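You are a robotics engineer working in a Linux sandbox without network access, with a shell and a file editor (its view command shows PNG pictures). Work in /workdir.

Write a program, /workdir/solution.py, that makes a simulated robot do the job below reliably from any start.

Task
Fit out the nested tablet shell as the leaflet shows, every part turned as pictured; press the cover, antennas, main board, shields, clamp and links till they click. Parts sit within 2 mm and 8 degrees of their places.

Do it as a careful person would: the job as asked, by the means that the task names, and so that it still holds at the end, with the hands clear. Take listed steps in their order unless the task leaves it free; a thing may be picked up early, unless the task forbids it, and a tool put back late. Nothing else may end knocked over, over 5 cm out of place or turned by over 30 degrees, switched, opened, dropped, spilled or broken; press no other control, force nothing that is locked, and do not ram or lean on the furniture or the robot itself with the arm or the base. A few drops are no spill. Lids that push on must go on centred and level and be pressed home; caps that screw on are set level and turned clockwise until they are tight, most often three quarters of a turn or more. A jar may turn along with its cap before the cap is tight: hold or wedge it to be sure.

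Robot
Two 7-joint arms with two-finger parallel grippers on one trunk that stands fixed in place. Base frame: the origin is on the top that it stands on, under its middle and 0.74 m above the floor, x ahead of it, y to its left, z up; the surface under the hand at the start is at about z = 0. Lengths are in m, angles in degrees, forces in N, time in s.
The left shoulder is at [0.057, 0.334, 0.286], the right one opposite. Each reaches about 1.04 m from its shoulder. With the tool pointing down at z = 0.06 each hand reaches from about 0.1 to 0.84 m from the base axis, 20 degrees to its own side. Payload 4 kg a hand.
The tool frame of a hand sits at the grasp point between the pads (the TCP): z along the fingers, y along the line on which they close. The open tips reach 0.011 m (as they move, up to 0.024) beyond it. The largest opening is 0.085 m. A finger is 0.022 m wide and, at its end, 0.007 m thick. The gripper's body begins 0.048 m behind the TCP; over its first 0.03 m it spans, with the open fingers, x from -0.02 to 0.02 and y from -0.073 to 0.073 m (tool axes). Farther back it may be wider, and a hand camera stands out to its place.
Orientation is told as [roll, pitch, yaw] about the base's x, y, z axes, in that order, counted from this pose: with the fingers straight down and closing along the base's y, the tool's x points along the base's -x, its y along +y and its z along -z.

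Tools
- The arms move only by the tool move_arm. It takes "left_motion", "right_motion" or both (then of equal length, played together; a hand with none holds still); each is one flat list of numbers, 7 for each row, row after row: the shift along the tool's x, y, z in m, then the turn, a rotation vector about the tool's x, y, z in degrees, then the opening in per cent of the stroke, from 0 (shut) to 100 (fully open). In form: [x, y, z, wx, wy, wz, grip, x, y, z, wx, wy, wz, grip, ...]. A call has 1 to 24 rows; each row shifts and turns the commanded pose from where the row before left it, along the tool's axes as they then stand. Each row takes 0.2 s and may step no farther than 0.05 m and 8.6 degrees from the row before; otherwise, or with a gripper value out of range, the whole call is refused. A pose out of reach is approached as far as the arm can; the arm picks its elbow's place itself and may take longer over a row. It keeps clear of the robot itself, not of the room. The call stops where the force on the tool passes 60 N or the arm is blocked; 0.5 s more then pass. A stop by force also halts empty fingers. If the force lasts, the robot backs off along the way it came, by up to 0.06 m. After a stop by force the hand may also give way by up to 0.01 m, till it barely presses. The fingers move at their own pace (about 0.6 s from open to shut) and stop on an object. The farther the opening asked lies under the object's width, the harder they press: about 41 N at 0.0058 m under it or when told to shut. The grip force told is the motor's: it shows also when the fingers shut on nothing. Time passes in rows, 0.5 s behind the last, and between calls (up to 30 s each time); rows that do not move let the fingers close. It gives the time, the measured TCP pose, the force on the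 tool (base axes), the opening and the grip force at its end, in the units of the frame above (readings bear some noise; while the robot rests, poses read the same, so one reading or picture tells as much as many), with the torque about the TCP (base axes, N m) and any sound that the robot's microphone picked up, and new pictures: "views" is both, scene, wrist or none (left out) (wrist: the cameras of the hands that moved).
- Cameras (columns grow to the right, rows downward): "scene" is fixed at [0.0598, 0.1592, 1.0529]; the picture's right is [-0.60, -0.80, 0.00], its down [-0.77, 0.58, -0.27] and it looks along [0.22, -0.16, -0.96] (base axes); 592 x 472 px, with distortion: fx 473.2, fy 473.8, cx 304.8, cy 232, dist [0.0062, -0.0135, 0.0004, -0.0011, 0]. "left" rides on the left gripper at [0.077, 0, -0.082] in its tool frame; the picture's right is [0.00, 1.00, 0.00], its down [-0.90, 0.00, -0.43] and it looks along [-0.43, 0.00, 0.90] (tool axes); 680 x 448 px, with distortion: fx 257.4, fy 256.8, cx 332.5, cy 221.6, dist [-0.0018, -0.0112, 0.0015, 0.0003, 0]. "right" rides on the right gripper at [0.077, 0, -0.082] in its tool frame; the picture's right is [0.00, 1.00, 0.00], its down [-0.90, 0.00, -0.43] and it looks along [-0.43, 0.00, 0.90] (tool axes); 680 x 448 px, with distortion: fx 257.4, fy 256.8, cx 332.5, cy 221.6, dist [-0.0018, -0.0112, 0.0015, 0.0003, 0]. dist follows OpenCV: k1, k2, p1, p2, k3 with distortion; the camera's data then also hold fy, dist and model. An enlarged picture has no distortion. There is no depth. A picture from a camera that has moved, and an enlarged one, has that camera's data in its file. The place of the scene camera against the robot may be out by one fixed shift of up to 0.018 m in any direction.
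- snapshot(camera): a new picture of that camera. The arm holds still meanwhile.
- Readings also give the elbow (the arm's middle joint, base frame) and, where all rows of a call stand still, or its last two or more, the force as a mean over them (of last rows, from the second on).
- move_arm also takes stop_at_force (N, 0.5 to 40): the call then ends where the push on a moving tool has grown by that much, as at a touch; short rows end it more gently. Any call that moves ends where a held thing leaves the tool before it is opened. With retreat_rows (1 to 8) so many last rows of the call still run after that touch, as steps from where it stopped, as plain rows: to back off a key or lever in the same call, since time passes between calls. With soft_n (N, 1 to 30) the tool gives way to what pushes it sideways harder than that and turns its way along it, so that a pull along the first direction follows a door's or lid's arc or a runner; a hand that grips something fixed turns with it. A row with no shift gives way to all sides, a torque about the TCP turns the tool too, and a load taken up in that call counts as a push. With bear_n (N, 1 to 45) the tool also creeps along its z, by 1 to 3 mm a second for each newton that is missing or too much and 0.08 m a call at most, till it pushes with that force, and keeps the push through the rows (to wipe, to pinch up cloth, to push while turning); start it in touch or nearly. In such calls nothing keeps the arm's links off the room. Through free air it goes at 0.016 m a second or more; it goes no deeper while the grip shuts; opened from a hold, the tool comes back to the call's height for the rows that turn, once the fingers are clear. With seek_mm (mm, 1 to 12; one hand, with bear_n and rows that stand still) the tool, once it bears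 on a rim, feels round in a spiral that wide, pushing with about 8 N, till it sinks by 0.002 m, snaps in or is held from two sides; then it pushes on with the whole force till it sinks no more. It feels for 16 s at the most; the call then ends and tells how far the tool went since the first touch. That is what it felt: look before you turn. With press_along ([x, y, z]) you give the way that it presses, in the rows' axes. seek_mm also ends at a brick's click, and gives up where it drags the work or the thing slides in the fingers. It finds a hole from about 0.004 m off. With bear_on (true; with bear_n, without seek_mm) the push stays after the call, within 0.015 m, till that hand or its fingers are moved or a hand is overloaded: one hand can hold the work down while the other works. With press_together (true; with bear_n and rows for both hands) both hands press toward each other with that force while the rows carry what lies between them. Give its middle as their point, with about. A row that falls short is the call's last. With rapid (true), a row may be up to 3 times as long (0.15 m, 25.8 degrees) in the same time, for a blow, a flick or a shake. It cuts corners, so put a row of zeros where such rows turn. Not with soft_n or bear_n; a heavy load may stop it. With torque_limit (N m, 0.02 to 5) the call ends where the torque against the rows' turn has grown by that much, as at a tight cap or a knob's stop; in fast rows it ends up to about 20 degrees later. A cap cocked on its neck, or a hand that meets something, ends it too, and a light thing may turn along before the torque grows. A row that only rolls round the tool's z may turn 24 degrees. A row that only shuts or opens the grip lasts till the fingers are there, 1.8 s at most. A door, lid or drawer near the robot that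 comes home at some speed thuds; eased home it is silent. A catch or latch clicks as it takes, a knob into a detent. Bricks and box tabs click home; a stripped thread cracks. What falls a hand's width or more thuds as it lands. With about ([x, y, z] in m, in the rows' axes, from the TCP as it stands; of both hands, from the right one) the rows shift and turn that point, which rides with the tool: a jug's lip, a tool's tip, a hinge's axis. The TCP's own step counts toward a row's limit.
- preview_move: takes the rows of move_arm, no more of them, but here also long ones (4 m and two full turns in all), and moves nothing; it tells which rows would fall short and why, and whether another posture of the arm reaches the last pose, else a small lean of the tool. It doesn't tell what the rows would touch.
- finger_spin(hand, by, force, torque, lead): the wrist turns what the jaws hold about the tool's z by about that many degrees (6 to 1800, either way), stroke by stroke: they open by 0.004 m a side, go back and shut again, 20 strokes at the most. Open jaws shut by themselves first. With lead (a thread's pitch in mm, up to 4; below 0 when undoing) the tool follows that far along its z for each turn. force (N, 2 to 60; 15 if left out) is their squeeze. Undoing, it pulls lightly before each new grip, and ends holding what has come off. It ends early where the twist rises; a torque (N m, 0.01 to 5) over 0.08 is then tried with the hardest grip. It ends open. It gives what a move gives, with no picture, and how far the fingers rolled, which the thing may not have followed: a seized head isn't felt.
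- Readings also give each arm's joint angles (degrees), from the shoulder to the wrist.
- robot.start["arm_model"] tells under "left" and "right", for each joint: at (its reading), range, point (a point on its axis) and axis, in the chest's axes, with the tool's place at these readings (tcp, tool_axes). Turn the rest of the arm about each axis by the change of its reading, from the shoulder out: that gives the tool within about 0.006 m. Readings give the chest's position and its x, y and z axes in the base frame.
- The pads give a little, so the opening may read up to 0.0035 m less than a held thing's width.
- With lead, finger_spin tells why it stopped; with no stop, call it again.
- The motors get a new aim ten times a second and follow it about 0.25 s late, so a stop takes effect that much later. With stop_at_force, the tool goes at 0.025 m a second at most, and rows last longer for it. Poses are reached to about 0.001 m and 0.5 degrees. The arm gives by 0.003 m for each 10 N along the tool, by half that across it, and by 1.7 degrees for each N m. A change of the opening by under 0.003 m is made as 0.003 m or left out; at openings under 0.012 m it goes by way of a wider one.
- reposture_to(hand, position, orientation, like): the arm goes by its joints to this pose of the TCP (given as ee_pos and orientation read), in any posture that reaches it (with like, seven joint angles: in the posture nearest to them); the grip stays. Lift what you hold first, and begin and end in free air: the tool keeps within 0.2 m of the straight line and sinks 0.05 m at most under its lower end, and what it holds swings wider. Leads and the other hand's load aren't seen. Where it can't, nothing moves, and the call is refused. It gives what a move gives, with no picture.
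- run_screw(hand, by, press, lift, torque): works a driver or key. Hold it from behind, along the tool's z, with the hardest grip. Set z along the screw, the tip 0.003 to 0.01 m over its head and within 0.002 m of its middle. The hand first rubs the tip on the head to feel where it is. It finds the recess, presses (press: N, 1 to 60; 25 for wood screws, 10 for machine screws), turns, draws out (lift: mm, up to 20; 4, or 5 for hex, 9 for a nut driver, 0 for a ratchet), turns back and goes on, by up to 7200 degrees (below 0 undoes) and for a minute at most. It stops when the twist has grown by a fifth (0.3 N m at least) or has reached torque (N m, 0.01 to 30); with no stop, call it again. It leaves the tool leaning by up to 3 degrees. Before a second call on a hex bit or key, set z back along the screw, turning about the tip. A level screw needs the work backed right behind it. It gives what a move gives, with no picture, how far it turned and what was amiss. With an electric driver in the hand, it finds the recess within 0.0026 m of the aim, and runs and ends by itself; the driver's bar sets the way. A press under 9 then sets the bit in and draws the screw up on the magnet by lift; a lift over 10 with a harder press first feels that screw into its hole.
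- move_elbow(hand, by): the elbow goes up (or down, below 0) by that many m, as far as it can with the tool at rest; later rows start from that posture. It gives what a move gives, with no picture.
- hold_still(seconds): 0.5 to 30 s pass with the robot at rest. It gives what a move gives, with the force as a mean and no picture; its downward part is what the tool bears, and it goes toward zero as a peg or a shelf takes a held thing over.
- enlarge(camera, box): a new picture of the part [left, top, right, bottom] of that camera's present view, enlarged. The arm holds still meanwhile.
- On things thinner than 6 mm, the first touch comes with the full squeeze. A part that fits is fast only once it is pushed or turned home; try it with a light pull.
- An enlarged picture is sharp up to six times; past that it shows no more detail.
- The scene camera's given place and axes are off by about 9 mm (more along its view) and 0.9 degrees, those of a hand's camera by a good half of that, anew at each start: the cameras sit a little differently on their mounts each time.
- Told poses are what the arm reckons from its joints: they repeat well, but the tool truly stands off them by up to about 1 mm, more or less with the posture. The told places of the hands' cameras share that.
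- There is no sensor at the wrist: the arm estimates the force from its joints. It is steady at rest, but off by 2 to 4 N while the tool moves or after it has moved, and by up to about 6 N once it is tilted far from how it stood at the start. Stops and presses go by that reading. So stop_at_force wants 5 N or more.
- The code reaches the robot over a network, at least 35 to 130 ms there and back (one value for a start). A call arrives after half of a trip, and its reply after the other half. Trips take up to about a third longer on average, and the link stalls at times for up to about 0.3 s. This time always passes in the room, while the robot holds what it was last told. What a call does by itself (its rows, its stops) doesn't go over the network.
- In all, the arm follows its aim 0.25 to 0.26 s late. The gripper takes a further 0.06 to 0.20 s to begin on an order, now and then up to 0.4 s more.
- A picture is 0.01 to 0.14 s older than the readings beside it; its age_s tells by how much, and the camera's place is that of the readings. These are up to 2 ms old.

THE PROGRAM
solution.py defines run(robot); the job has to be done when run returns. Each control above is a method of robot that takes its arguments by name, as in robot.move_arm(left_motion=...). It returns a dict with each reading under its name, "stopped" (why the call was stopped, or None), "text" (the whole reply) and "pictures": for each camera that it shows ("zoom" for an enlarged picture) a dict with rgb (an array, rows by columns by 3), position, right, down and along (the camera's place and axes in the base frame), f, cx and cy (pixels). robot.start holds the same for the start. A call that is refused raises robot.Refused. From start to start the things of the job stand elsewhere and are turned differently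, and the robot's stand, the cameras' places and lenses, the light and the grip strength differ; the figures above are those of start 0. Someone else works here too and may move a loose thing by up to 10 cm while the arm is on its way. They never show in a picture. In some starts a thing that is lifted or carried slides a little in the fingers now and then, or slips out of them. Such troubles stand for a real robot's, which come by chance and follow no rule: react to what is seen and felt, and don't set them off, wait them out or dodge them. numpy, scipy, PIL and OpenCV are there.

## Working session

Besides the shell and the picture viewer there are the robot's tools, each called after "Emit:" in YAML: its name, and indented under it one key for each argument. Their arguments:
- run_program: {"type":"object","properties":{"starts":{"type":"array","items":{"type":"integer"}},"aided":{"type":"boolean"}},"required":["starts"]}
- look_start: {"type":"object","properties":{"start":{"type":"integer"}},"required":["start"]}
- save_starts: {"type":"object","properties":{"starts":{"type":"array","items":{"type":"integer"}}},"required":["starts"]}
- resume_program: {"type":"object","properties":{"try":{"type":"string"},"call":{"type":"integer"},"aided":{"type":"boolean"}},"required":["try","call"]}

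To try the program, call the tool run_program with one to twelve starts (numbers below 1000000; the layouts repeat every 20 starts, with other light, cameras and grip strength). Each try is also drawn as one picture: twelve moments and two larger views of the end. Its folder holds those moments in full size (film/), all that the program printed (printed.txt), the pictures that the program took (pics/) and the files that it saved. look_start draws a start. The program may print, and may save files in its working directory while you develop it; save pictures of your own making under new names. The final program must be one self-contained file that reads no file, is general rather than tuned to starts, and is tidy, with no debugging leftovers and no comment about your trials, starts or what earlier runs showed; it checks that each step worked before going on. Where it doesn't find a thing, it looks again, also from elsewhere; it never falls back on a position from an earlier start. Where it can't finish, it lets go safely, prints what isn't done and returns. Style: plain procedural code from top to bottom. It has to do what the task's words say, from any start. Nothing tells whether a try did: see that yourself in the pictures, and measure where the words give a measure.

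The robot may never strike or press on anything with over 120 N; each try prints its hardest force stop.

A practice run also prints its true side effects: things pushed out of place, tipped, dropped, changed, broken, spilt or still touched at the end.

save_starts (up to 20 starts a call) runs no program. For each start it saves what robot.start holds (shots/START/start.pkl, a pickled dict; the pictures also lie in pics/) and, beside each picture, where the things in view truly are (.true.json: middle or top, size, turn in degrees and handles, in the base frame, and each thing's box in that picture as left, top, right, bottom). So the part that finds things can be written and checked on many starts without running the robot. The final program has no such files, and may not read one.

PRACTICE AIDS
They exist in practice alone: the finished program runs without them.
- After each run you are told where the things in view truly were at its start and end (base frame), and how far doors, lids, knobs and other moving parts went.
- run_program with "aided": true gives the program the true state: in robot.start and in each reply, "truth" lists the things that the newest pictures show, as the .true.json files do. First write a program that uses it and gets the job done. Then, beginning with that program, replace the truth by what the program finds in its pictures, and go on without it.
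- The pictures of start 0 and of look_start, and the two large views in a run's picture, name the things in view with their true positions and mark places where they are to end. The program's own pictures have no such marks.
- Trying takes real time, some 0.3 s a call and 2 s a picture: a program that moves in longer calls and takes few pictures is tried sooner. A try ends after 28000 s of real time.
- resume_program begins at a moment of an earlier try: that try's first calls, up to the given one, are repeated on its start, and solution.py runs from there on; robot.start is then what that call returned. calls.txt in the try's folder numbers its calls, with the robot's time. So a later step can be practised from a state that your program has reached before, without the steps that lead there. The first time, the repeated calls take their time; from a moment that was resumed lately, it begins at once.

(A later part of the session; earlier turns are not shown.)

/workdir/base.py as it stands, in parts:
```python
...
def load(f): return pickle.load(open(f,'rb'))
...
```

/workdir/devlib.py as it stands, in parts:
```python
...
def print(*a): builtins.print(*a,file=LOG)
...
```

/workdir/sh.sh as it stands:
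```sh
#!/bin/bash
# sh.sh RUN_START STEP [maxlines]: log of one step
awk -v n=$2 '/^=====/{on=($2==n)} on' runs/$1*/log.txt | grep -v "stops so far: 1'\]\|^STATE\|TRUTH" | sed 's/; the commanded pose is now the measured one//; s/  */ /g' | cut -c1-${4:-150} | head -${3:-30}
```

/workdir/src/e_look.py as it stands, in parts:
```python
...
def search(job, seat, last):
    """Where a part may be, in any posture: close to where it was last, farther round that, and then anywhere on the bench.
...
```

```bash
cd /workdir && ls runs/051_start179 | head -30; ls runs/051_start179 | wc -l
```

```text
calls.txt
end.jpg
film
film.png
j00.pkl
j01.pkl
j02.pkl
j03.pkl
j04.pkl
j05.pkl
j06.pkl
j07.pkl
j08.pkl
j09.pkl
j10.pkl
j11.pkl
j12.pkl
j13.pkl
j14.pkl
j15.pkl
j16.pkl
j17.pkl
j18.pkl
joints.txt
log.txt
over00.pkl
over01.pkl
over02.pkl
over03.pkl
over04.pkl
241
```

```bash
cd /workdir && ls shots | head -30; python3 - <<'E'
import json,glob
for s in range(20):
    f=glob.glob(f'shots/{s}/pics/*scene*.true.json')+glob.glob(f'shots/{s}/*scene*.true.json')
    if not f: continue
    d=json.load(open(f[0]))
    if s==0: print(json.dumps(d)[:3000])
    things=d if isinstance(d,list) else d.get('things',d)
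    print(s,[(t['name'][:9],t.get('yaw')) for t in things if 'camera' in t['name'] or 'shell' in t['name']])
E
```

```text
0
1
10
11
12
13
14
15
16
17
18
19
2
3
4
5
6
7
8
9
{"time_s": 0.0, "things": [{"name": "kitted charging board", "centre": [0.401, -0.368, 0.015], "size": [0.026, 0.044, 0.003], "yaw": 74.0, "tilt": 0, "foot_top_z": [0.013, 0.016], "box": [383, 104, 399, 122]}, {"name": "vibration motor", "centre": [0.255, -0.193, 0.016], "size": [0.012, 0.012, 0.005], "yaw": -106.0, "tilt": 0, "foot_top_z": [0.013, 0.018], "box": [370, 195, 376, 200]}, {"name": "headphone jack", "centre": [0.237, -0.254, 0.016], "size": [0.014, 0.012, 0.006], "yaw": 166.0, "tilt": 0, "foot_top_z": [0.013, 0.019], "box": [394, 185, 402, 193]}, {"name": "volume key block", "centre": [0.261, -0.342, 0.016], "size": [0.024, 0.012, 0.006], "yaw": -20.0, "tilt": 0, "foot_top_z": [0.013, 0.019], "box": [416, 156, 424, 166]}, {"name": "rear camera", "centre": [0.266, 0.265, 0.016], "size": [0.014, 0.014, 0.006], "yaw": -59.0, "tilt": 0, "foot_top_z": [0.013, 0.019], "box": [203, 309, 211, 317]}, {"name": "front camera", "centre": [0.231, 0.342, 0.016], "size": [0.012, 0.012, 0.006], "yaw": -73.0, "tilt": 0, "foot_top_z": [0.013, 0.019], "box": [182, 344, 190, 352]}, {"name": "battery cell", "centre": [0.366, -0.22, 0.015], "size": [0.09, 0.044, 0.004], "yaw": -104.0, "tilt": 0, "foot_top_z": [0.013, 0.017], "box": [332, 142, 374, 171]}, {"name": "speaker box", "centre": [0.308, -0.177, 0.016], "size": [0.02, 0.03, 0.006], "yaw": -103.0, "tilt": 0, "foot_top_z": [0.013, 0.019], "box": [347, 178, 360, 192]}, {"name": "battery cell", "centre": [0.33, -0.339, 0.015], "size": [0.09, 0.044, 0.004], "yaw": -108.0, "tilt": 0, "foot_top_z": [0.013, 0.017], "box": [379, 127, 421, 154]}, {"name": "speaker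 box", "centre": [0.293, -0.235, 0.016], "size": [0.02, 0.03, 0.006], "yaw": -14.0, "tilt": 0, "foot_top_z": [0.013, 0.019], "box": [370, 170, 384, 182]}, {"name": "port cover", "centre": [0.273, -0.29, 0.015], "size": [0.012, 0.03, 0.005], "yaw": -109.0, "tilt": 0, "foot_top_z": [0.013, 0.018], "box": [395, 163, 404, 176]}, {"name": "ribbon clamp", "centre": [0.258, 0.396, 0.016], "size": [0.01, 0.024, 0.006], "yaw": -69.0, "tilt": 0, "foot_top_z": [0.013, 0.019], "box": [151, 349, 163, 359]}, {"name": "main board", "centre": [0.394, 0.314, 0.015], "size": [0.05, 0.088, 0.004], "yaw": -63.0, "tilt": 0, "foot_top_z": [0.013, 0.017], "box": [133, 261, 179, 299]}, {"name": "large shield", "centre": [0.39, 0.396, 0.012], "size": [0.028, 0.026, 0.003], "yaw": 25.0, "tilt": 0, "foot_top_z": [0.011, 0.014], "box": [117, 295, 134, 312]}, {"name": "small shield", "centre": [0.361, 0.457, 0.012], "size": [0.028, 0.018, 0.003], "yaw": -68.0, "tilt": 0, "foot_top_z": [0.011, 0.014], "box": [100, 324, 115, 339]}, {"name": "antenna", "centre": [0.317, 0.274, 0.016], "size": [0.026, 0.014, 0.005], "yaw": -62.0, "tilt": 0, "foot_top_z": [0.013, 0.018], "box": [184, 289, 196, 303]}]}
0 [('rear came', -59.0), ('front cam', -73.0)]
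1 [('rear came', -77.0), ('front cam', -91.0)]
2 [('rear came', -94.0), ('front cam', -108.0)]
3 [('rear came', -102.0), ('front cam', -116.0)]
4 [('rear came', -98.0), ('front cam', -112.0)]
5 [('rear came', -94.0), ('front cam', -108.0)]
6 [('rear came', -99.0), ('front cam', -113.0)]
7 [('rear came', -77.0), ('front cam', -91.0)]
8 [('rear came', -69.0), ('front cam', -83.0)]
9 [('rear came', -54.0), ('front cam', -68.0)]
10 [('rear came', -74.0), ('front cam', -88.0)]
11 [('rear came', -57.0), ('front cam', -71.0)]
12 [('rear came', -89.0), ('front cam', -103.0)]
13 [('rear came', -83.0), ('front cam', -97.0)]
14 [('rear came', -70.0), ('front cam', -84.0)]
15 [('rear came', -60.0), ('front cam', -74.0)]
16 [('rear came', -98.0), ('front cam', -112.0)]
17 [('rear came', -85.0), ('front cam', -99.0)]
18 [('rear came', -85.0), ('front cam', -99.0)]
19 [('rear came', -73.0), ('front cam', -87.0)]
```

```bash
cd /workdir && ./sh.sh 051_start179 8 60; ./sh.sh 051_start179 7 40; cat runs/051_start179/printed.txt | head -30; ls runs/051_start179 | grep -v -E '^(rec|over|j[0-9])'
```

```text
===== 8 rear camera
 elbow reposture_to left [-3.1, 14.2, 26.8, 58.8, -6.8, 108.0, 27.1] -> [-19.0, 14.5, 3.2, 57.6, -1.1, 108.2, 21.7] t=811 
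 exam#40 r sup 1.00/1 [-253.4 -135.9] z 13.0 yaw 107 tilt 0.0 moved 0.1
 carry right grip 270 10 [-0. -2. 2.01] drop 1.8 d 582
 conf#41 sup 1.00 [0.04 0.05]
 nudged 1 [0.2 0.43 0.2 ] F [ 1.7 -1.9 0.7]
 push [ 0.3 -0.07 -0.5 ] F [ 1. -0.1 0.8]
 open 9.0 gap 14.0 sq 23.8 F [ 1. -0.7 0.8] t=830.8
 hold 42 0.0 sup0 0.77 sup 0.77 gap 14.0
 shell 6 [-0.44 -0.54 0.15] -0.02
 nudged 6 [ 0.13 0.19 -0.11] F [ 1.2 -1.3 0.7]
 push [0.33 0.69 2.79] F [ 2.2 -2. 6.1]
 nudged 4 [-0.27 -0.11 -0.01] F [ 1.7 -1.5 1.8]
 push [ 0.53 -0.01 2.79] F [ 0.7 -2.6 7.6]
 open 20.0 gap 20.0 sq 0.0 F [ 1.6 -1.2 2.3] t=853.8
 exam#43 r sup 0.97/1 [-95.7 58.7] z 13.0 yaw -0 tilt 0.0 moved 0.5
 shell 7 [ 0.32 -0.53 0.16] -0.01
 INSEAT [ 0.01 0.22 -0.74] -0.2 tilt 0.1
 nudged 1 [-0.34 0.53 0. ] F [ 1.4 -1.7 1.9]
 hover right lean 0
 push [0.46 0.33 2.8 ] F [ 0.6 -3. 7.7]
 HOME
===== 7 front camera
 exam#36 l sup 1.00/1 [-336.6 -149.9] z 13.0 yaw 93 tilt 0.0 moved 2.2
 carry left grip 270 -30 [-0. -8. 3.89] drop 2.5 d 273
 conf#37 sup 0.91 [ 0.01 -0.76]
 nudged 1 [ 0.32 -0.01 0.1 ] F [ 0.1 -0.9 1.7]
 push [ 0.02 0.29 -0.1 ] F [-0.6 0.3 2.3]
 open 7.0 gap 12.0 sq 24.8 F [-0.4 0.6 1.8] t=770.9
 hold 38 -1.0 sup0 0.56 sup 0.72 gap 12.0
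 shell 3 [ 0.33 -0.11 0.15] 0.03
 nudged 1 [-0.12 -0.15 -0.23] F [-1. 1.1 1.2]
 push [-0.12 0.75 1.07] F [-2.1 0.4 5. ]
 open 18.0 gap 18.0 sq 0.0 F [-1. -1.3 1.6] t=784.5
 exam#39 l sup 0.97/1 [-96.1 -59.3] z 13.0 yaw -0 tilt 0.0 moved 0.3
 shell 5 [-0.29 -0.16 0.14] 0.00
 INSEAT [ 0.17 -0.14 -0.62] -0.3 tilt 0.0
 nudged 1 [0.58 0.35 0.1 ] F [-0.4 0. 0.7]
 hover left lean 0
 push [-0.02 -0.35 2.9 ] F [-1. 1.9 9.5]
 HOME
calls.txt
end.jpg
film
film.png
joints.txt
log.txt
pics
printed.txt
solution.py
```

View /workdir/v/leafs.png

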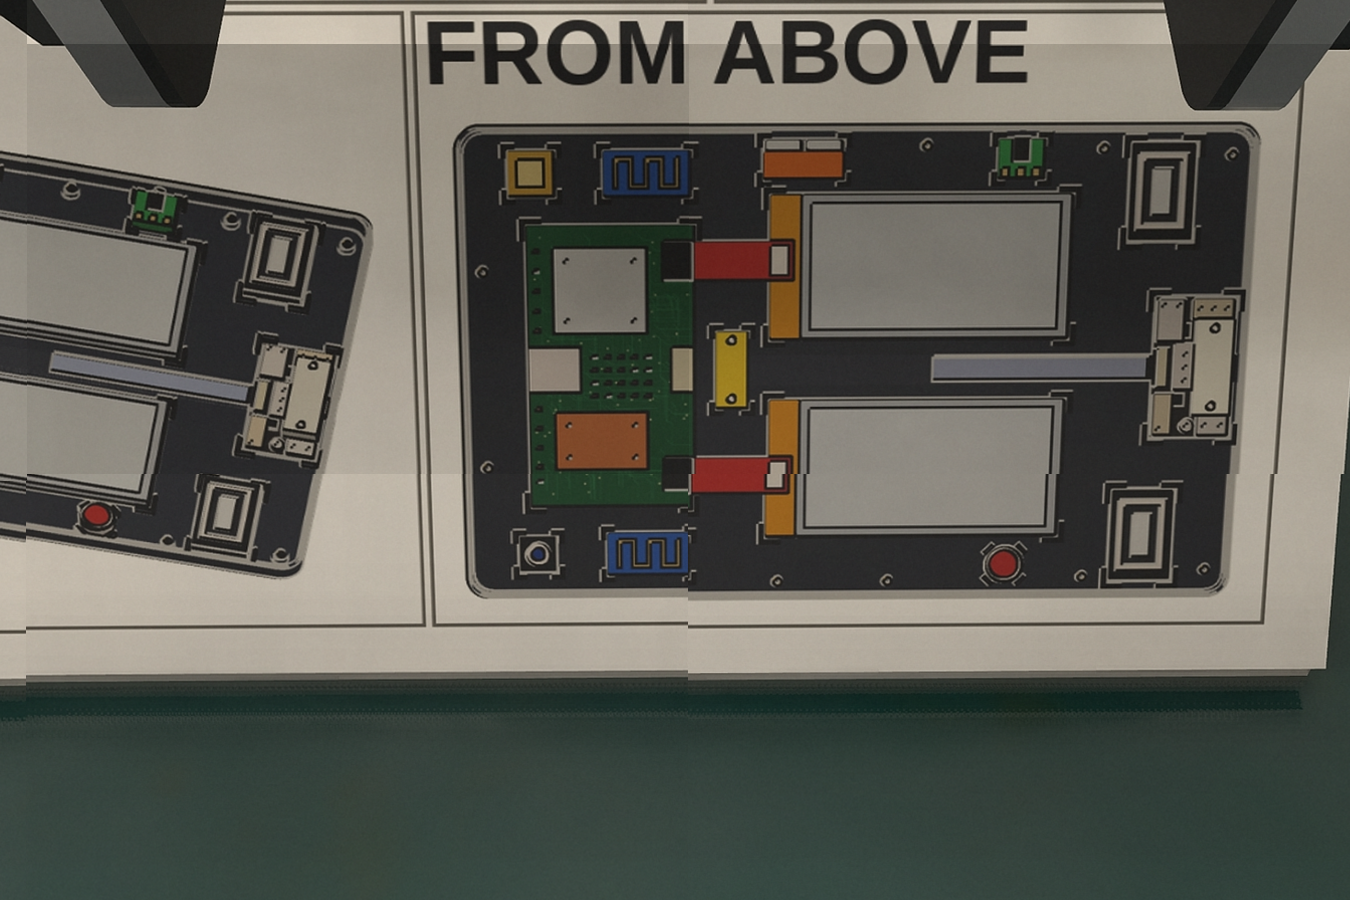

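```bash
cd /workdir && cat ld.py | head -40; python3 - <<'E'
import pickle,cv2,numpy as np,sys
exec(open('ld.py').read())
ims=[]
for n in (36,40,43):
    d=pickle.load(open('runs/051_start179/rec%03d.pkl'%n,'rb'))
    for v in d['views']:
        im=v[1]['image']; h,w=im.shape[:2]
        im=cv2.resize(im,(560,int(560*h/w)),interpolation=cv2.INTER_CUBIC); 
        pad=np.zeros((480,560,3),np.uint8); pad[:min(480,im.shape[0])]=im[:480]; ims.append(pad)
cv2.imwrite('v/cams.png',np.vstack([np.hstack(ims[0::2]),np.hstack(ims[1::2])])[...,::-1])
E
```

```text
import glob,pickle,sys,time
for f in sorted(glob.glob('src/*.py')): exec(open(f).read())
np.set_printoptions(precision=2,suppress=True,linewidth=200)
KINDS={s.kind.name:s.kind for s in SEATS}
def unplain(o):
    if isinstance(o,tuple) and len(o)==2 and isinstance(o[0],str) and o[0][0]=='#':
        return Frame(*o[1]) if o[0]=='#F' else Pose(*o[1]) if o[0]=='#P' else SimpleNamespace(**{k:unplain(v) for k,v in o[1].items()})
    return o
def fits(run): return [(n,unplain(v),g,F,s) for n,v,g,F,s in pickle.load(open(glob.glob('runs/%s*/fits.pkl'%run)[0],'rb'))]
def overlay(v,kind,F,col=(255,0,255)):
    im=v.image.copy()
    p,n,d=edges_of(kind); eye=inward(F,v.camera.origin)
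    p=p-np.outer(d*(np.sum((eye-p)*n,-1)>0),UP)
    for q in project(v,outward(F,p)): cv2.circle(im,(int(round(q[0]*8)),int(round(q[1]*8))),8,col,-1,cv2.LINE_AA,3)
    return im
def load_job(name):
    d=pickle.load(open('runs/'+name,'rb')); hands=[unplain(h) for h in d['hands']]
    return SimpleNamespace(hands=hands,fitted=[SEATS[n] for n in d['fitted']],failed=[],mats=[Frame(*m) for m in d.get('mats',[])],stands={SEATS[n]:Frame(*f) for n,f in d.get('stands',{}).items()})
```

View /workdir/v/cams.png

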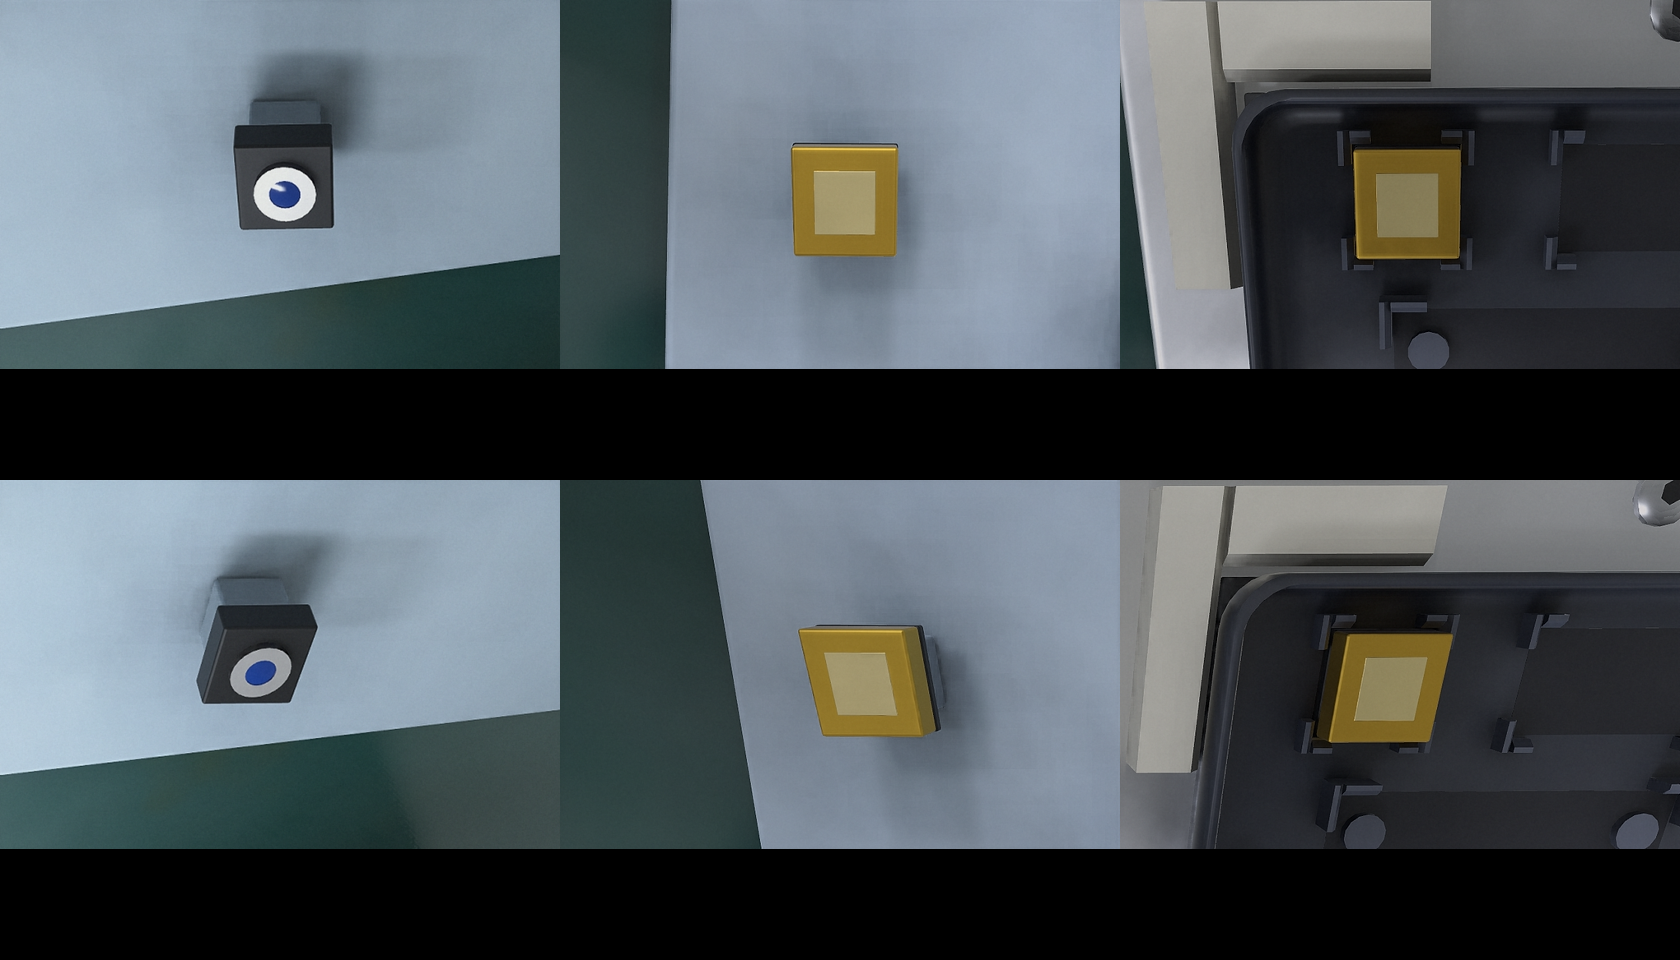

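```bash
cd /workdir && ./sh.sh 051_start163 18 70 | cut -c1-260
```

```text
===== 18 battery link
 exam#105 l sup 0.86/129 DOWN [-383.3 -20.5] z 8.1 yaw -149 tilt 50.4 moved 15.0
 elbow reposture_to left [-16.5, 16.5, -25.1, 56.2, 7.1, 108.6, -5.3] -> [-0.5, 15.0, 0.5, 56.7, -0.3, 108.3, 1.1] t=1761 
 ## 1639 preview_move t=0 ["(row 12: the arm would meet the robot's body; short by 0.016 m and 2.0"]
 CANNOT right J [-29.2, 15.0, -13.1, 57.3, 3.5, 108.2, 17.8] -> ([ 227. -224. 37.] yaw 130 lean 66 d 348 az 92) .. ([ 245. -246. 42.] yaw 130 lean -24
 ## 1640 preview_move t=0 ["(row 13: the arm would meet the robot's body; short by 0.052 m and 9.0"]
 CANNOT right J [-29.2, 15.0, -13.1, 57.3, 3.5, 108.2, 17.8] -> ([ 223. -228. 37.] yaw 145 lean 66 d 301 az 103) .. ([ 246. -244. 42.] yaw 145 lean -2
 carry left grip 180 15 [-7.5 0. -1.28] drop 4.6 d 435
 conf#106 sup 0.91 [ 0.19 -0.04]
 nudged 3 [-0.12 -0.29 -0.15] F [ 0.1 0.5 -1.3]
 push [-0.17 0.02 -0.26] F [ 0.3 0.1 -0.4]
 open 34.0 gap 38.9 sq 24.3 F [ 0.2 0.1 -1.4] t=1782.6
 ## 1654 move_arm t=1786 ['left hand out of reach, approached as far as the arm can: row 6 (row 6: joint 4 at its end (1 is at the shoulder); short by
the left hand did not get through (out of reach); trying again
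 ## 1655 move_arm t=1789 ["stopped in row 10 (left hand): the force on the tool changed by as much as was asked; the commanded pose now lies on the ro
 open 44.9 gap 45.3 sq 0.0 F [ 0.1 0.5 -1.5] t=1790.4
 elbow reposture_to left [-36.5, 29.5, -78.9, 54.6, 32.4, 115.4, -25.3] -> [-0.9, 15.1, -0.4, 56.5, 0.4, 108.3, 0.4] t=1801 
 over#11 left at -390 -25 z 114
 exam#107 l sup 0.96/117 DOWN [-380.6 -18.8] z 5.0 yaw -147 tilt 0.0 moved 0.5
 ## 1676 preview_move t=0 ["(row 12: the arm would meet the robot's body; short by 0.01 m and 2.0 "]
 CANNOT right J [-29.2, 15.0, -13.0, 57.3, 3.5, 108.2, 17.8] -> ([ 227. -224. 37.] yaw 130 lean 66 d 348 az 92) .. ([ 245. -246. 42.] yaw 130 lean -24
 ## 1677 preview_move t=0 ["(row 13: the arm would meet the robot's body; short by 0.051 m and 9.0"]
 CANNOT right J [-29.2, 15.0, -13.0, 57.3, 3.5, 108.2, 17.8] -> ([ 223. -228. 37.] yaw 145 lean 66 d 301 az 103) .. ([ 246. -244. 42.] yaw 145 lean -2
 carry left grip 270 0 [ 0. 22. 1.8] drop 0.0 d 267
 conf#108 sup 0.96 [0.26 2. ]
 nudged 1 [ 0.28 -0.54 -0.1 ] F [0.2 0.1 0.9]
 push [ 0.98 -0.34 -0.4 ] F [-0.4 -0.4 -0.1]
 open 7.0 gap 12.0 sq 23.6 F [-0.5 0.4 -0.3] t=1852.1
 REST [ 19. -31. 4.] 30
 hold 109 0.5 sup0 0.63 sup 0.66 gap 12.0
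 shell 6 [0.26 0.08 0.08] -0.00
 nudged 2 [ 0.1 0.11 -0. ] F [ 0.2 0.3 -1.1]
 push [ 0.2 -0.69 2.1 ] F [1.1 0.4 2.9]
 open 18.0 gap 18.4 sq 0.1 F [ 1.2 -0.2 -0.3] t=1867.3
 TURN
 carry right grip 0 66.0 [-1.03 0. 10.35] drop 0.0 d 378
 conf#110 sup 0.85 [-0.81 1.01]
 nudged 1 [-0.1 0.22 0.63] F [ 3.1 2.4 -0.9]
 push [ 0.3 -0.28 0.43] F [ 3.1 3.6 -1.7]
 open 34.0 gap 38.9 sq 25.2 F [ 3. 3.5 -1.1] t=1887.0
 push [-0.2 0.37 1.46] F [ 1.9 -1.3 8.6]
 open 45.0 gap 45.3 sq 0.1 F [ 1.1 -0.5 0.3] t=1896.8
 stood#111 []
 elbow reposture_to right [-55.3, 23.7, -64.6, 56.2, 23.0, 111.7, 1.5] -> [-20.7, 14.3, 0.2, 57.7, -0.1, 108.2, 20.8] t=1908 
 nudged 2 [ 0. 0.13 -0.1 ] F [-0.3 0. -0.7]
 hover left lean 0
 push [-0.4 0.43 -0.1 ] F [ 0.6 -0.4 0.3]
 push [-0.06 0.35 0.1 ] F [-0.3 0.1 0.3]
 exam#112 l sup 0.96/2 [ 17.6 -32.4] z 16.6 yaw -61 tilt 0.0 moved 6.7
 carry left grip 180 0 [0. 0. 1.21] drop 0.1 d 602
 conf#113 sup 0.89 [-0.65 -0.07]
 nudged 1 [ 0.32 -0.36 0.2 ] F [0.2 0.5 0.1]
 push [-0.08 -0.46 0.5 ] F [-0.1 0.8 0. ]
 open 7.0 gap 12.0 sq 23.7 F [-0.3 0.8 1.2] t=1943.2
 hold 114 1.25 sup0 0.61 sup 0.64 gap 12.0
 shell 6 [ 0.56 -0.07 -0.07] 0.06
 nudged 12 [ 0.29 0.39 -0.2 ] F [-0.5 0.7 -1.4]
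 push [0.49 0.39 2.5 ] F [-1.1 4. 4.4]
 open 18.0 gap 17.9 sq 0.1 F [-0.1 0.9 -1.1] t=1964.8
 exam#115 l sup 1.00/1 [-37.1 -32.5] z 18.0 yaw 0 tilt 0.0 moved 1.1
 shell 5 [0.87 0.38 0.11] 0.03
 INSEAT [0.03 0.14 1.43] 0.2 tilt 0.0
 nudged 1 [-0.47 0.01 -0.4 ] F [-1.3 0.6 -0.5]
 hover left lean 0
 push [ 0.13 -0.49 5.4 ] F [-2.3 2.9 9. ]
 push [ 0.23 -0.85 8.2 ] F [-2.1 3.1 13.8]
 push [-0.11 -1.35 10.9 ] F [-1.7 3.6 18.7]
 ## 1786 move_arm t=1981 ['heard: snap']
 push [-0.13 -1.65 12.9 ] F [-1.8 5.3 22.5]
 HOME
```

```bash
cd /workdir && ./sh.sh 051_start177 12 90 | cut -c1-260
```

```text
===== 12 large shield
 exam#57 l sup 0.99/1 [-306.9 106.1] z 11.0 yaw 89 tilt 0.0 moved 0.9
 carry left grip 270 -10 [-0. -2. 0.39] drop 2.0 d 402
 conf#58 sup 0.96 [-0.15 -0.09]
 nudged 1 [ 0.21 -0.48 0.25] F [0.3 0.5 1.1]
 push [ 0.01 0.12 -0.45] F [-1.1 1.8 1.7]
 open 23.0 gap 28.2 sq 22.3 F [-1. 1.9 2.1] t=1063.5
 REST [19. 31. 0.] 90
 hold 59 0.5 sup0 0.59 sup 0.70 gap 28.2
 shell 4 [ 0.04 -0.38 -0.28] 0.12
 nudged 5 [-0.17 -0.19 -0.36] F [-0.2 -1.3 -0.2]
 push [ 0.53 -0.49 1.54] F [-1. 0.3 3.9]
 open 34.0 gap 34.6 sq 0.0 F [-0.4 0.2 0.7] t=1081.5
 exam#60 l sup 1.00/1 [19. 31.5] z 11.0 yaw 91 tilt 0.0 moved 0.5
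 DRAG [15. 61.] 0
 nudged 1 [ 0.56 -0.25 0.2 ] F [1. 0.7 2.9]
 hover left lean 0
 push [ 0.76 -0.45 4.5 ] F [-0.7 1.4 13.2]
 ## 929 move_arm t=1115 ["stopped in row 15 (left hand): the force on the tool changed by as much as was asked; the commanded pose now lies on the row
 push [-38.33 9.49 4.5 ] F [-0.9 0.8 2.3]
 exam#61 r sup 0.48/132 NONE [27.1 75.3] z 28.4 yaw -87 tilt 37.0 moved 18.4
the large shield is not there; looking elsewhere
 over#9 right at 34 92 z 114
 exam#62 r sup 1.00/1 [24. 50.5] z 13.7 yaw 91 tilt 0.0 moved 0.9
 carry right grip 0 0 [8. 0. 0.13] drop 0.6 d 535
 conf#63 sup 0.98 [-0.47 -0.37]
 nudged 1 [-0.24 0.19 0.18] F [ 0.2 -1.5 1.8]
 push [ 0.16 0.19 -0.42] F [-1.4 0. 1.5]
 open 21.0 gap 25.9 sq 22.7 F [-1.7 -0.3 3.6] t=1170.7
 hold 64 0.5 sup0 0.66 sup 0.78 gap 25.9
 shell 4 [-0.62 -0.56 0.11] 0.02
 nudged 2 [-0.14 0.29 0.5 ] F [-1.6 -0.7 1.6]
 push [0.06 0.39 3.7 ] F [-1.5 -1.7 7.2]
 open 32.0 gap 32.3 sq 0.0 F [-1.4 -0.5 0.5] t=1184.1
 exam#65 r sup 1.00/1 [-76.4 23.6] z 17.7 yaw -1 tilt 0.0 moved 0.6
 shell 8 [-1.18 -0.3 -0.09] 0.05
 INSEAT [ 0.7 -0.03 1.58] -0.6 tilt 0.0
 nudged 2 [ 0.13 0.13 -0.2 ] F [ 0.3 -0.8 1. ]
 hover right lean 0
 push [0.33 0.73 5.8 ] F [-2.9 -2.5 9.3]
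 push [0.97 1.17 8.7 ] F [-2.9 -4.2 14. ]
 push [ 1.61 1.85 11.6 ] F [-3.7 -6.2 18.7]
 push [ 2.31 2.73 14.5 ] F [-1.4 -3.7 21.4]
 push [ 2.65 3.31 17.4 ] F [-2.5 -5.5 26.1]
 push [ 3.11 4.15 19.3 ] F [-1.7 -5. 28.8]
 push [ 3.41 4.99 21.2 ] F [-2.1 -4.9 31.6]
 ## 1000 move_arm t=1208 ['heard: snap']
 push [ 3.49 5.61 22. ] F [-2.2 -4.4 32.4]
 HOME
 RECHECK 2
 exam#66 r sup 0.99/1 [89.8 53.9] z 13.0 yaw 0 tilt 0.0 moved 1.0
 shell 6 [0.02 1.18 0.15] 0.02
 INSEAT [-0.22 -0.22 -0.66] 0.1 tilt 0.0
 nudged 1 [ 0.2 -0.3 -0.2] F [-1.2 -0.8 2.6]
 hover right lean 0
 push [0.1 0.1 1.7] F [-1. -2.2 5.9]
 HOME
 RECHECK 3
 exam#67 r sup 0.99/1 [ 90.5 -51.9] z 13.0 yaw 0 tilt 0.0 moved 1.2
 shell 7 [0.18 1.56 0.01] 0.02
 INSEAT [ 0.31 -0.42 -0.55] 0.1 tilt 0.0
 nudged 1 [-0.51 0.29 0.1 ] F [ 0.6 -0.9 2.7]
 hover right lean 0
 push [ 0.09 -0.01 1.7 ] F [-1. -2.2 7.1]
 HOME
 RECHECK 4
 exam#68 r sup 1.00/1 [ 48.3 -61.4] z 13.0 yaw -0 tilt 0.0 moved 0.6
 shell 8 [0.24 1.16 0.07] 0.02
 INSEAT [ 0.05 -0.59 -0.61] -0.0 tilt 0.0
 nudged 1 [ 0.2 0.22 -0.2 ] F [-1.1 -1.5 1.7]
 hover right lean 0
 push [-0. 0.22 2.1 ] F [-1.6 -2.1 6.7]
 HOME
 RECHECK 5
 exam#69 r sup 0.98/1 [47.3 63.5] z 13.0 yaw 0 tilt 0.0 moved 0.8
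 shell 7 [-0.04 0.97 0.06] 0.01
 INSEAT [-0.64 -0.46 -0.54] 0.2 tilt 0.0
 nudged 2 [-0.2 0.27 -0.1 ] F [-0.6 0.2 1.9]
 hover right lean 0
 push [0.3 0.17 1.7 ] F [-1.3 -1.7 6.2]
 HOME
 RECHECK 6
 exam#70 r sup 0.96/1 [-16.3 62.8] z 13.0 yaw -0 tilt 0.0 moved 0.3
 shell 5 [0.02 0.07 0.09] 0.00
 INSEAT [-0.29 -0.27 -0.61] -0.1 tilt 0.0
 nudged 1 [0.1 0.38 0.1 ] F [ 0.1 -1. 0.8]
 hover right lean 0
 push [0.6 0.18 1.6 ] F [-0.6 -0.6 4.6]
 HOME
 RECHECK 7
```

```bash
cd /workdir && ./sh.sh 051_start165 5 100 | cut -c1-200; ./sh.sh 051_start163 0 70 | cut -c1-200
```

```text
===== 5 headphone jack
 exam#20 l sup 0.93/1 [ 293. -149.3] z 13.0 yaw -102 tilt 0.0 moved 0.4
 carry left grip 90 -10 [-0. -5. 1.81] drop 2.7 d 553
 conf#21 sup 0.73 [ 0.18 -0.21]
 nudged 1 [ 0.05 0.27 -0. ] F [ 0.5 0.9 -1. ]
 push [ 0.05 -0.23 -0.3 ] F [0.3 0.4 0. ]
 open 9.0 gap 14.1 sq 21.2 F [0.3 0.6 0.2] t=493.0
 hold 22 0.0 sup0 0.61 sup 0.61 gap 14.1
 shell 1 [0. 0. 0.] -0.00
 nudged 6 [-0.12 -0.14 -0. ] F [-1.6 0.3 0.5]
 push [-0.22 0.06 1.4 ] F [-0.6 0.6 2.7]
 open 20.0 gap 19.8 sq 0.1 F [-0.7 0.6 0.1] t=515.1
 exam#23 l sup 1.00/1 [45.4 63.8] z 15.1 yaw 2 tilt 14.0 moved 2.7
 shell 3 [0.1 0.49 0.04] -0.01
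 OFFSEAT [-2.64 0.29 1.55] 1.8 tilt 14.0
 DRAG [ 3. -1.] -2
 nudged 1 [-0.13 0.03 -0.1 ] F [0.6 0.2 0.9]
 hover left lean 0
 push [0.07 0.03 3.3 ] F [-1.2 0.9 6.1]
 push [0.83 1.73 3.2 ] F [-0.5 2.4 7.2]
 exam#24 l sup 0.90/1 [46.7 64.1] z 14.2 yaw 1 tilt 5.7 moved 1.7
 shell 3 [ 0.87 0.28 -0.04] 0.01
 OFFSEAT [-2.16 0.81 0.69] 0.9 tilt 5.7
 DRAG [ 1. -1.] -1
 nudged 1 [0.11 0.48 0.1 ] F [ 1.1 -0.8 -0.7]
 hover left lean 0
 push [0.21 0.38 4. ] F [0.4 2.4 8. ]
 push [1.21 1.55 4. ] F [1.3 3.6 8.1]
 exam#25 l sup 0.91/1 [46.2 63.7] z 15.4 yaw 2 tilt 12.7 moved 2.0
 shell 4 [0.64 0.3 0.1 ] 0.01
 OFFSEAT [-2.48 0.35 1.75] 2.3 tilt 12.8
 carry left grip 90 0 [-0. -6. 2.92] drop 0.0 SLANT 13 d 473
 conf#26 sup 0.95 [-0.27 -0.53]
 nudged 1 [ 0.56 -0.11 0.08] F [0.4 0.7 0. ]
 push [ 0.13 -0.11 0.38] F [0.2 0.1 0.9]
 open 10.0 gap 10.2 sq 1.1 F [-1.9 3.3 5.6] t=582.4
the fingers did not close on the headphone jack; trying again
 over#8 left at 46 57 z 114
 exam#27 l sup 0.96/1 [48.6 63.9] z 13.0 yaw -0 tilt 0.0 moved 1.2
 shell 7 [0.6 0.71 0.18] -0.03
 INSEAT [-0.07 0.16 -0.71] -0.4 tilt 0.0
 nudged 1 [-0.32 -0.42 0.1 ] F [0.3 0.3 0.9]
 hover left lean 0
 push [ 0.48 -0.22 2.3 ] F [-2.1 1.2 5.3]
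 HOME
 RECHECK 2
 exam#28 l sup 0.99/1 [90.8 53.5] z 13.0 yaw -0 tilt 0.0 moved 0.9
 shell 6 [0.73 0.91 0.21] -0.03
 INSEAT [ 0. -0.41 -0.69] -0.1 tilt 0.0
 nudged 1 [-0.59 0.25 -0.4 ] F [ 0.3 -0.2 -1.2]
 hover left lean 0
 push [-0.19 -0.35 2.1 ] F [-1. 1. 2.8]
 HOME
 RECHECK 3
 exam#29 l sup 0.96/1 [ 90.8 -53. ] z 13.0 yaw -0 tilt 0.0 moved 0.8
 shell 6 [0.72 0.28 0.01] -0.04
 INSEAT [ 0.06 -0.25 -0.58] -0.1 tilt 0.0
 nudged 1 [0.11 0.11 0.3 ] F [-0.4 1.3 -1.1]
 hover left lean 0
 push [ 0.41 -0.29 2.2 ] F [0.2 2. 5.2]
 HOME
 RECHECK 4
 exam#30 l sup 0.94/1 [ 48.8 -61.5] z 13.0 yaw -0 tilt 0.0 moved 0.9
 shell 5 [0.88 0.44 0.19] -0.03
 INSEAT [-0.15 0.09 -0.72] -0.1 tilt 0.0
 nudged 1 [-0.02 -0.21 -0.1 ] F [-0.1 0.3 -0.7]
 hover left lean 0
 push [-0.12 -0.81 2.6 ] F [-0.6 0.8 6.7]
 HOME
===== 0 charging board
 exam#0 r sup 0.99/1 [391. 73.4] z 13.0 yaw -5 tilt 0.0 moved 0.2
 carry right grip 0 -25 [6. 0. 0.95] drop 4.3 d 335
 conf#1 sup 0.77 [-0.69 0.15]
 nudged 1 [-0.14 -0.43 -0.03] F [ 1.7 0.5 -0.7]
 push [-0.24 0.07 -0.33] F [ 1.1 -0.1 -0.8]
 open 39.0 gap 43.9 sq 24.6 F [ 1.2 -0.1 -0.6] t=144.3
 hold 2 0.25 sup0 0.63 sup 0.66 gap 43.9
 shell 6 [0.04 0.13 0.23] -0.01
 nudged 12 [-0.58 0.19 -0.04] F [0.6 0.7 0. ]
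 push [ 0.22 -0.21 2.16] F [1.4 0.5 8.4]
 open 50.0 gap 49.9 sq 0.1 F [1.3 0.1 1.1] t=170.0
 exam#3 r sup 0.91/1 [103.7 0.3] z 15.6 yaw 0 tilt 9.3 moved 1.2
 shell 5 [-0.06 0.03 -0.14] 0.00
 INSEAT [1.25 0.29 2.23] 0.2 tilt 9.3
 nudged 2 [-0.31 0.61 -0.2 ] F [-1.8 0.3 -1.1]
 hover left lean 0
 push [ 0.39 -0.39 4.4 ] F [-0.9 0.9 3.5]
 NOT HOME
 exam#4 l sup 0.87/1 [102.8 -0. ] z 13.0 yaw 0 tilt 0.0 moved 0.3
 shell 8 [ 0.56 -0.02 0.3 ] 0.02
 INSEAT [-0.31 -0.03 -0.73] 0.2 tilt 0.1
 DRAG [-0. 0.] -0
 nudged 1 [-0.58 0.07 -0.1 ] F [-0.2 1.1 -1.4]
 hover left lean 0
 push [ 0.02 -0.03 2.5 ] F [-1.2 2.5 2.6]
 push [ 0.09 -0.29 2.5 ] F [-0.3 1.2 1.5]
 exam#5 l sup 0.94/1 [102.9 -0.1] z 13.0 yaw 0 tilt 0.0 moved 0.4
 shell 9 [ 0.67 -0.41 0.1 ] 0.03
 INSEAT [-0.35 0.31 -0.56] 0.0 tilt 0.0
 nudged 2 [ 0.19 0.21 -0.4 ] F [ 0.2 -0.2 -0.1]
 hover left lean 0
 push [-0.01 -0.69 1.9 ] F [-0.3 1.6 1.4]
 HOME
```

```bash
cd /workdir && python3 - <<'E'
import glob,re
rows=[]
for d in sorted(glob.glob('runs/0[2-5]*_start*')):
    try: L=open(d+'/log.txt').read().split('\n')
    except: continue
    step=''
    for i,l in enumerate(L):
        if l.startswith('====='): step=l[6:]
        if 'held thing left' in l:
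            nxt=[m for m in L[i+1:i+14] if 'exam#' in m or 'DEV DROP' in m][:1]
            if nxt and 'DEV DROP' in nxt[0]: continue
            prev=[m for m in L[max(0,i-12):i] if m.strip().startswith(('open','hold','shell','nudged','REST'))]
            ex=[m for m in L[max(0,i-25):i] if 'exam#' in m][-1:]
            t=re.search(r't=(\d+)',l).group(1); t0=[re.search(r't=([\d.]+)',m).group(1) for m in prev if m.strip().startswith('open')][-1:]
            print(d[5:],step[:18].ljust(18),'dt',int(t)-int(float(t0[0])) if t0 else None,'after',prev[-1].split()[0] if prev else None,'| from',re.search(r'\[.*?\]',ex[0]).group(0) if ex else None,'->',re.sub(r'exam#\d+ . sup \S+','',nxt[0])[:62] if nxt else None)
E
for n in 0 1 2; do echo shell $n: $(cat runs/051*/log.txt runs/045*/log.txt | grep -c "shell $n "); done; cat runs/051*/log.txt runs/045*/log.txt | grep -c "  shell "
```

```text
shell 0: 0
shell 1: 2
shell 2: 55
1181Traceback (most recent call last):
  File "<stdin>", line 14, in <module>
AttributeError: 'NoneType' object has no attribute 'group'
```

```bash
cd /workdir && cat > s49.py <<'E'
import glob,re
for d in sorted(glob.glob('runs/0[2-9]*_start*')):
    try: L=open(d+'/log.txt').read().split('\n')
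    except: continue
    step=''
    for i,l in enumerate(L):
        if l.startswith('====='): step=l[6:]
        if 'held thing left' in l and '##' in l:
            nxt=[m for m in L[i+1:i+14] if 'exam#' in m or 'DEV DROP' in m][:1]
            if nxt and 'DEV DROP' in nxt[0]: continue
            prev=[m for m in L[max(0,i-12):i] if m.strip().startswith(('open','hold','shell','nudged','REST'))]
            ex=[m for m in L[max(0,i-25):i] if 'exam#' in m][-1:]
            t=re.search(r't=(\d+)',l).group(1); t0=[re.search(r't=([\d.]+)',m).group(1) for m in prev if m.strip().startswith('open')][-1:]
            print(d[5:],step[:18].ljust(18),'dt',int(t)-int(float(t0[0])) if t0 else None,'after',prev[-1].split()[0] if prev else None,'| from',re.search(r'\[.*?\]',ex[0]).group(0) if ex else None,'->',re.sub(r'exam#\d+ . sup \S+','',nxt[0])[:62] if nxt else None)
E
python3 s49.py
```

```text
Traceback (most recent call last):
  File "/workdir/s49.py", line 13, in <module>
    t=re.search(r't=(\d+)',l).group(1); t0=[re.search(r't=([\d.]+)',m).group(1) for m in prev if m.strip().startswith('open')][-1:]
      ^^^^^^^^^^^^^^^^^^^^^^^^^^^^^
AttributeError: 'NoneType' object has no attribute 'group'
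```

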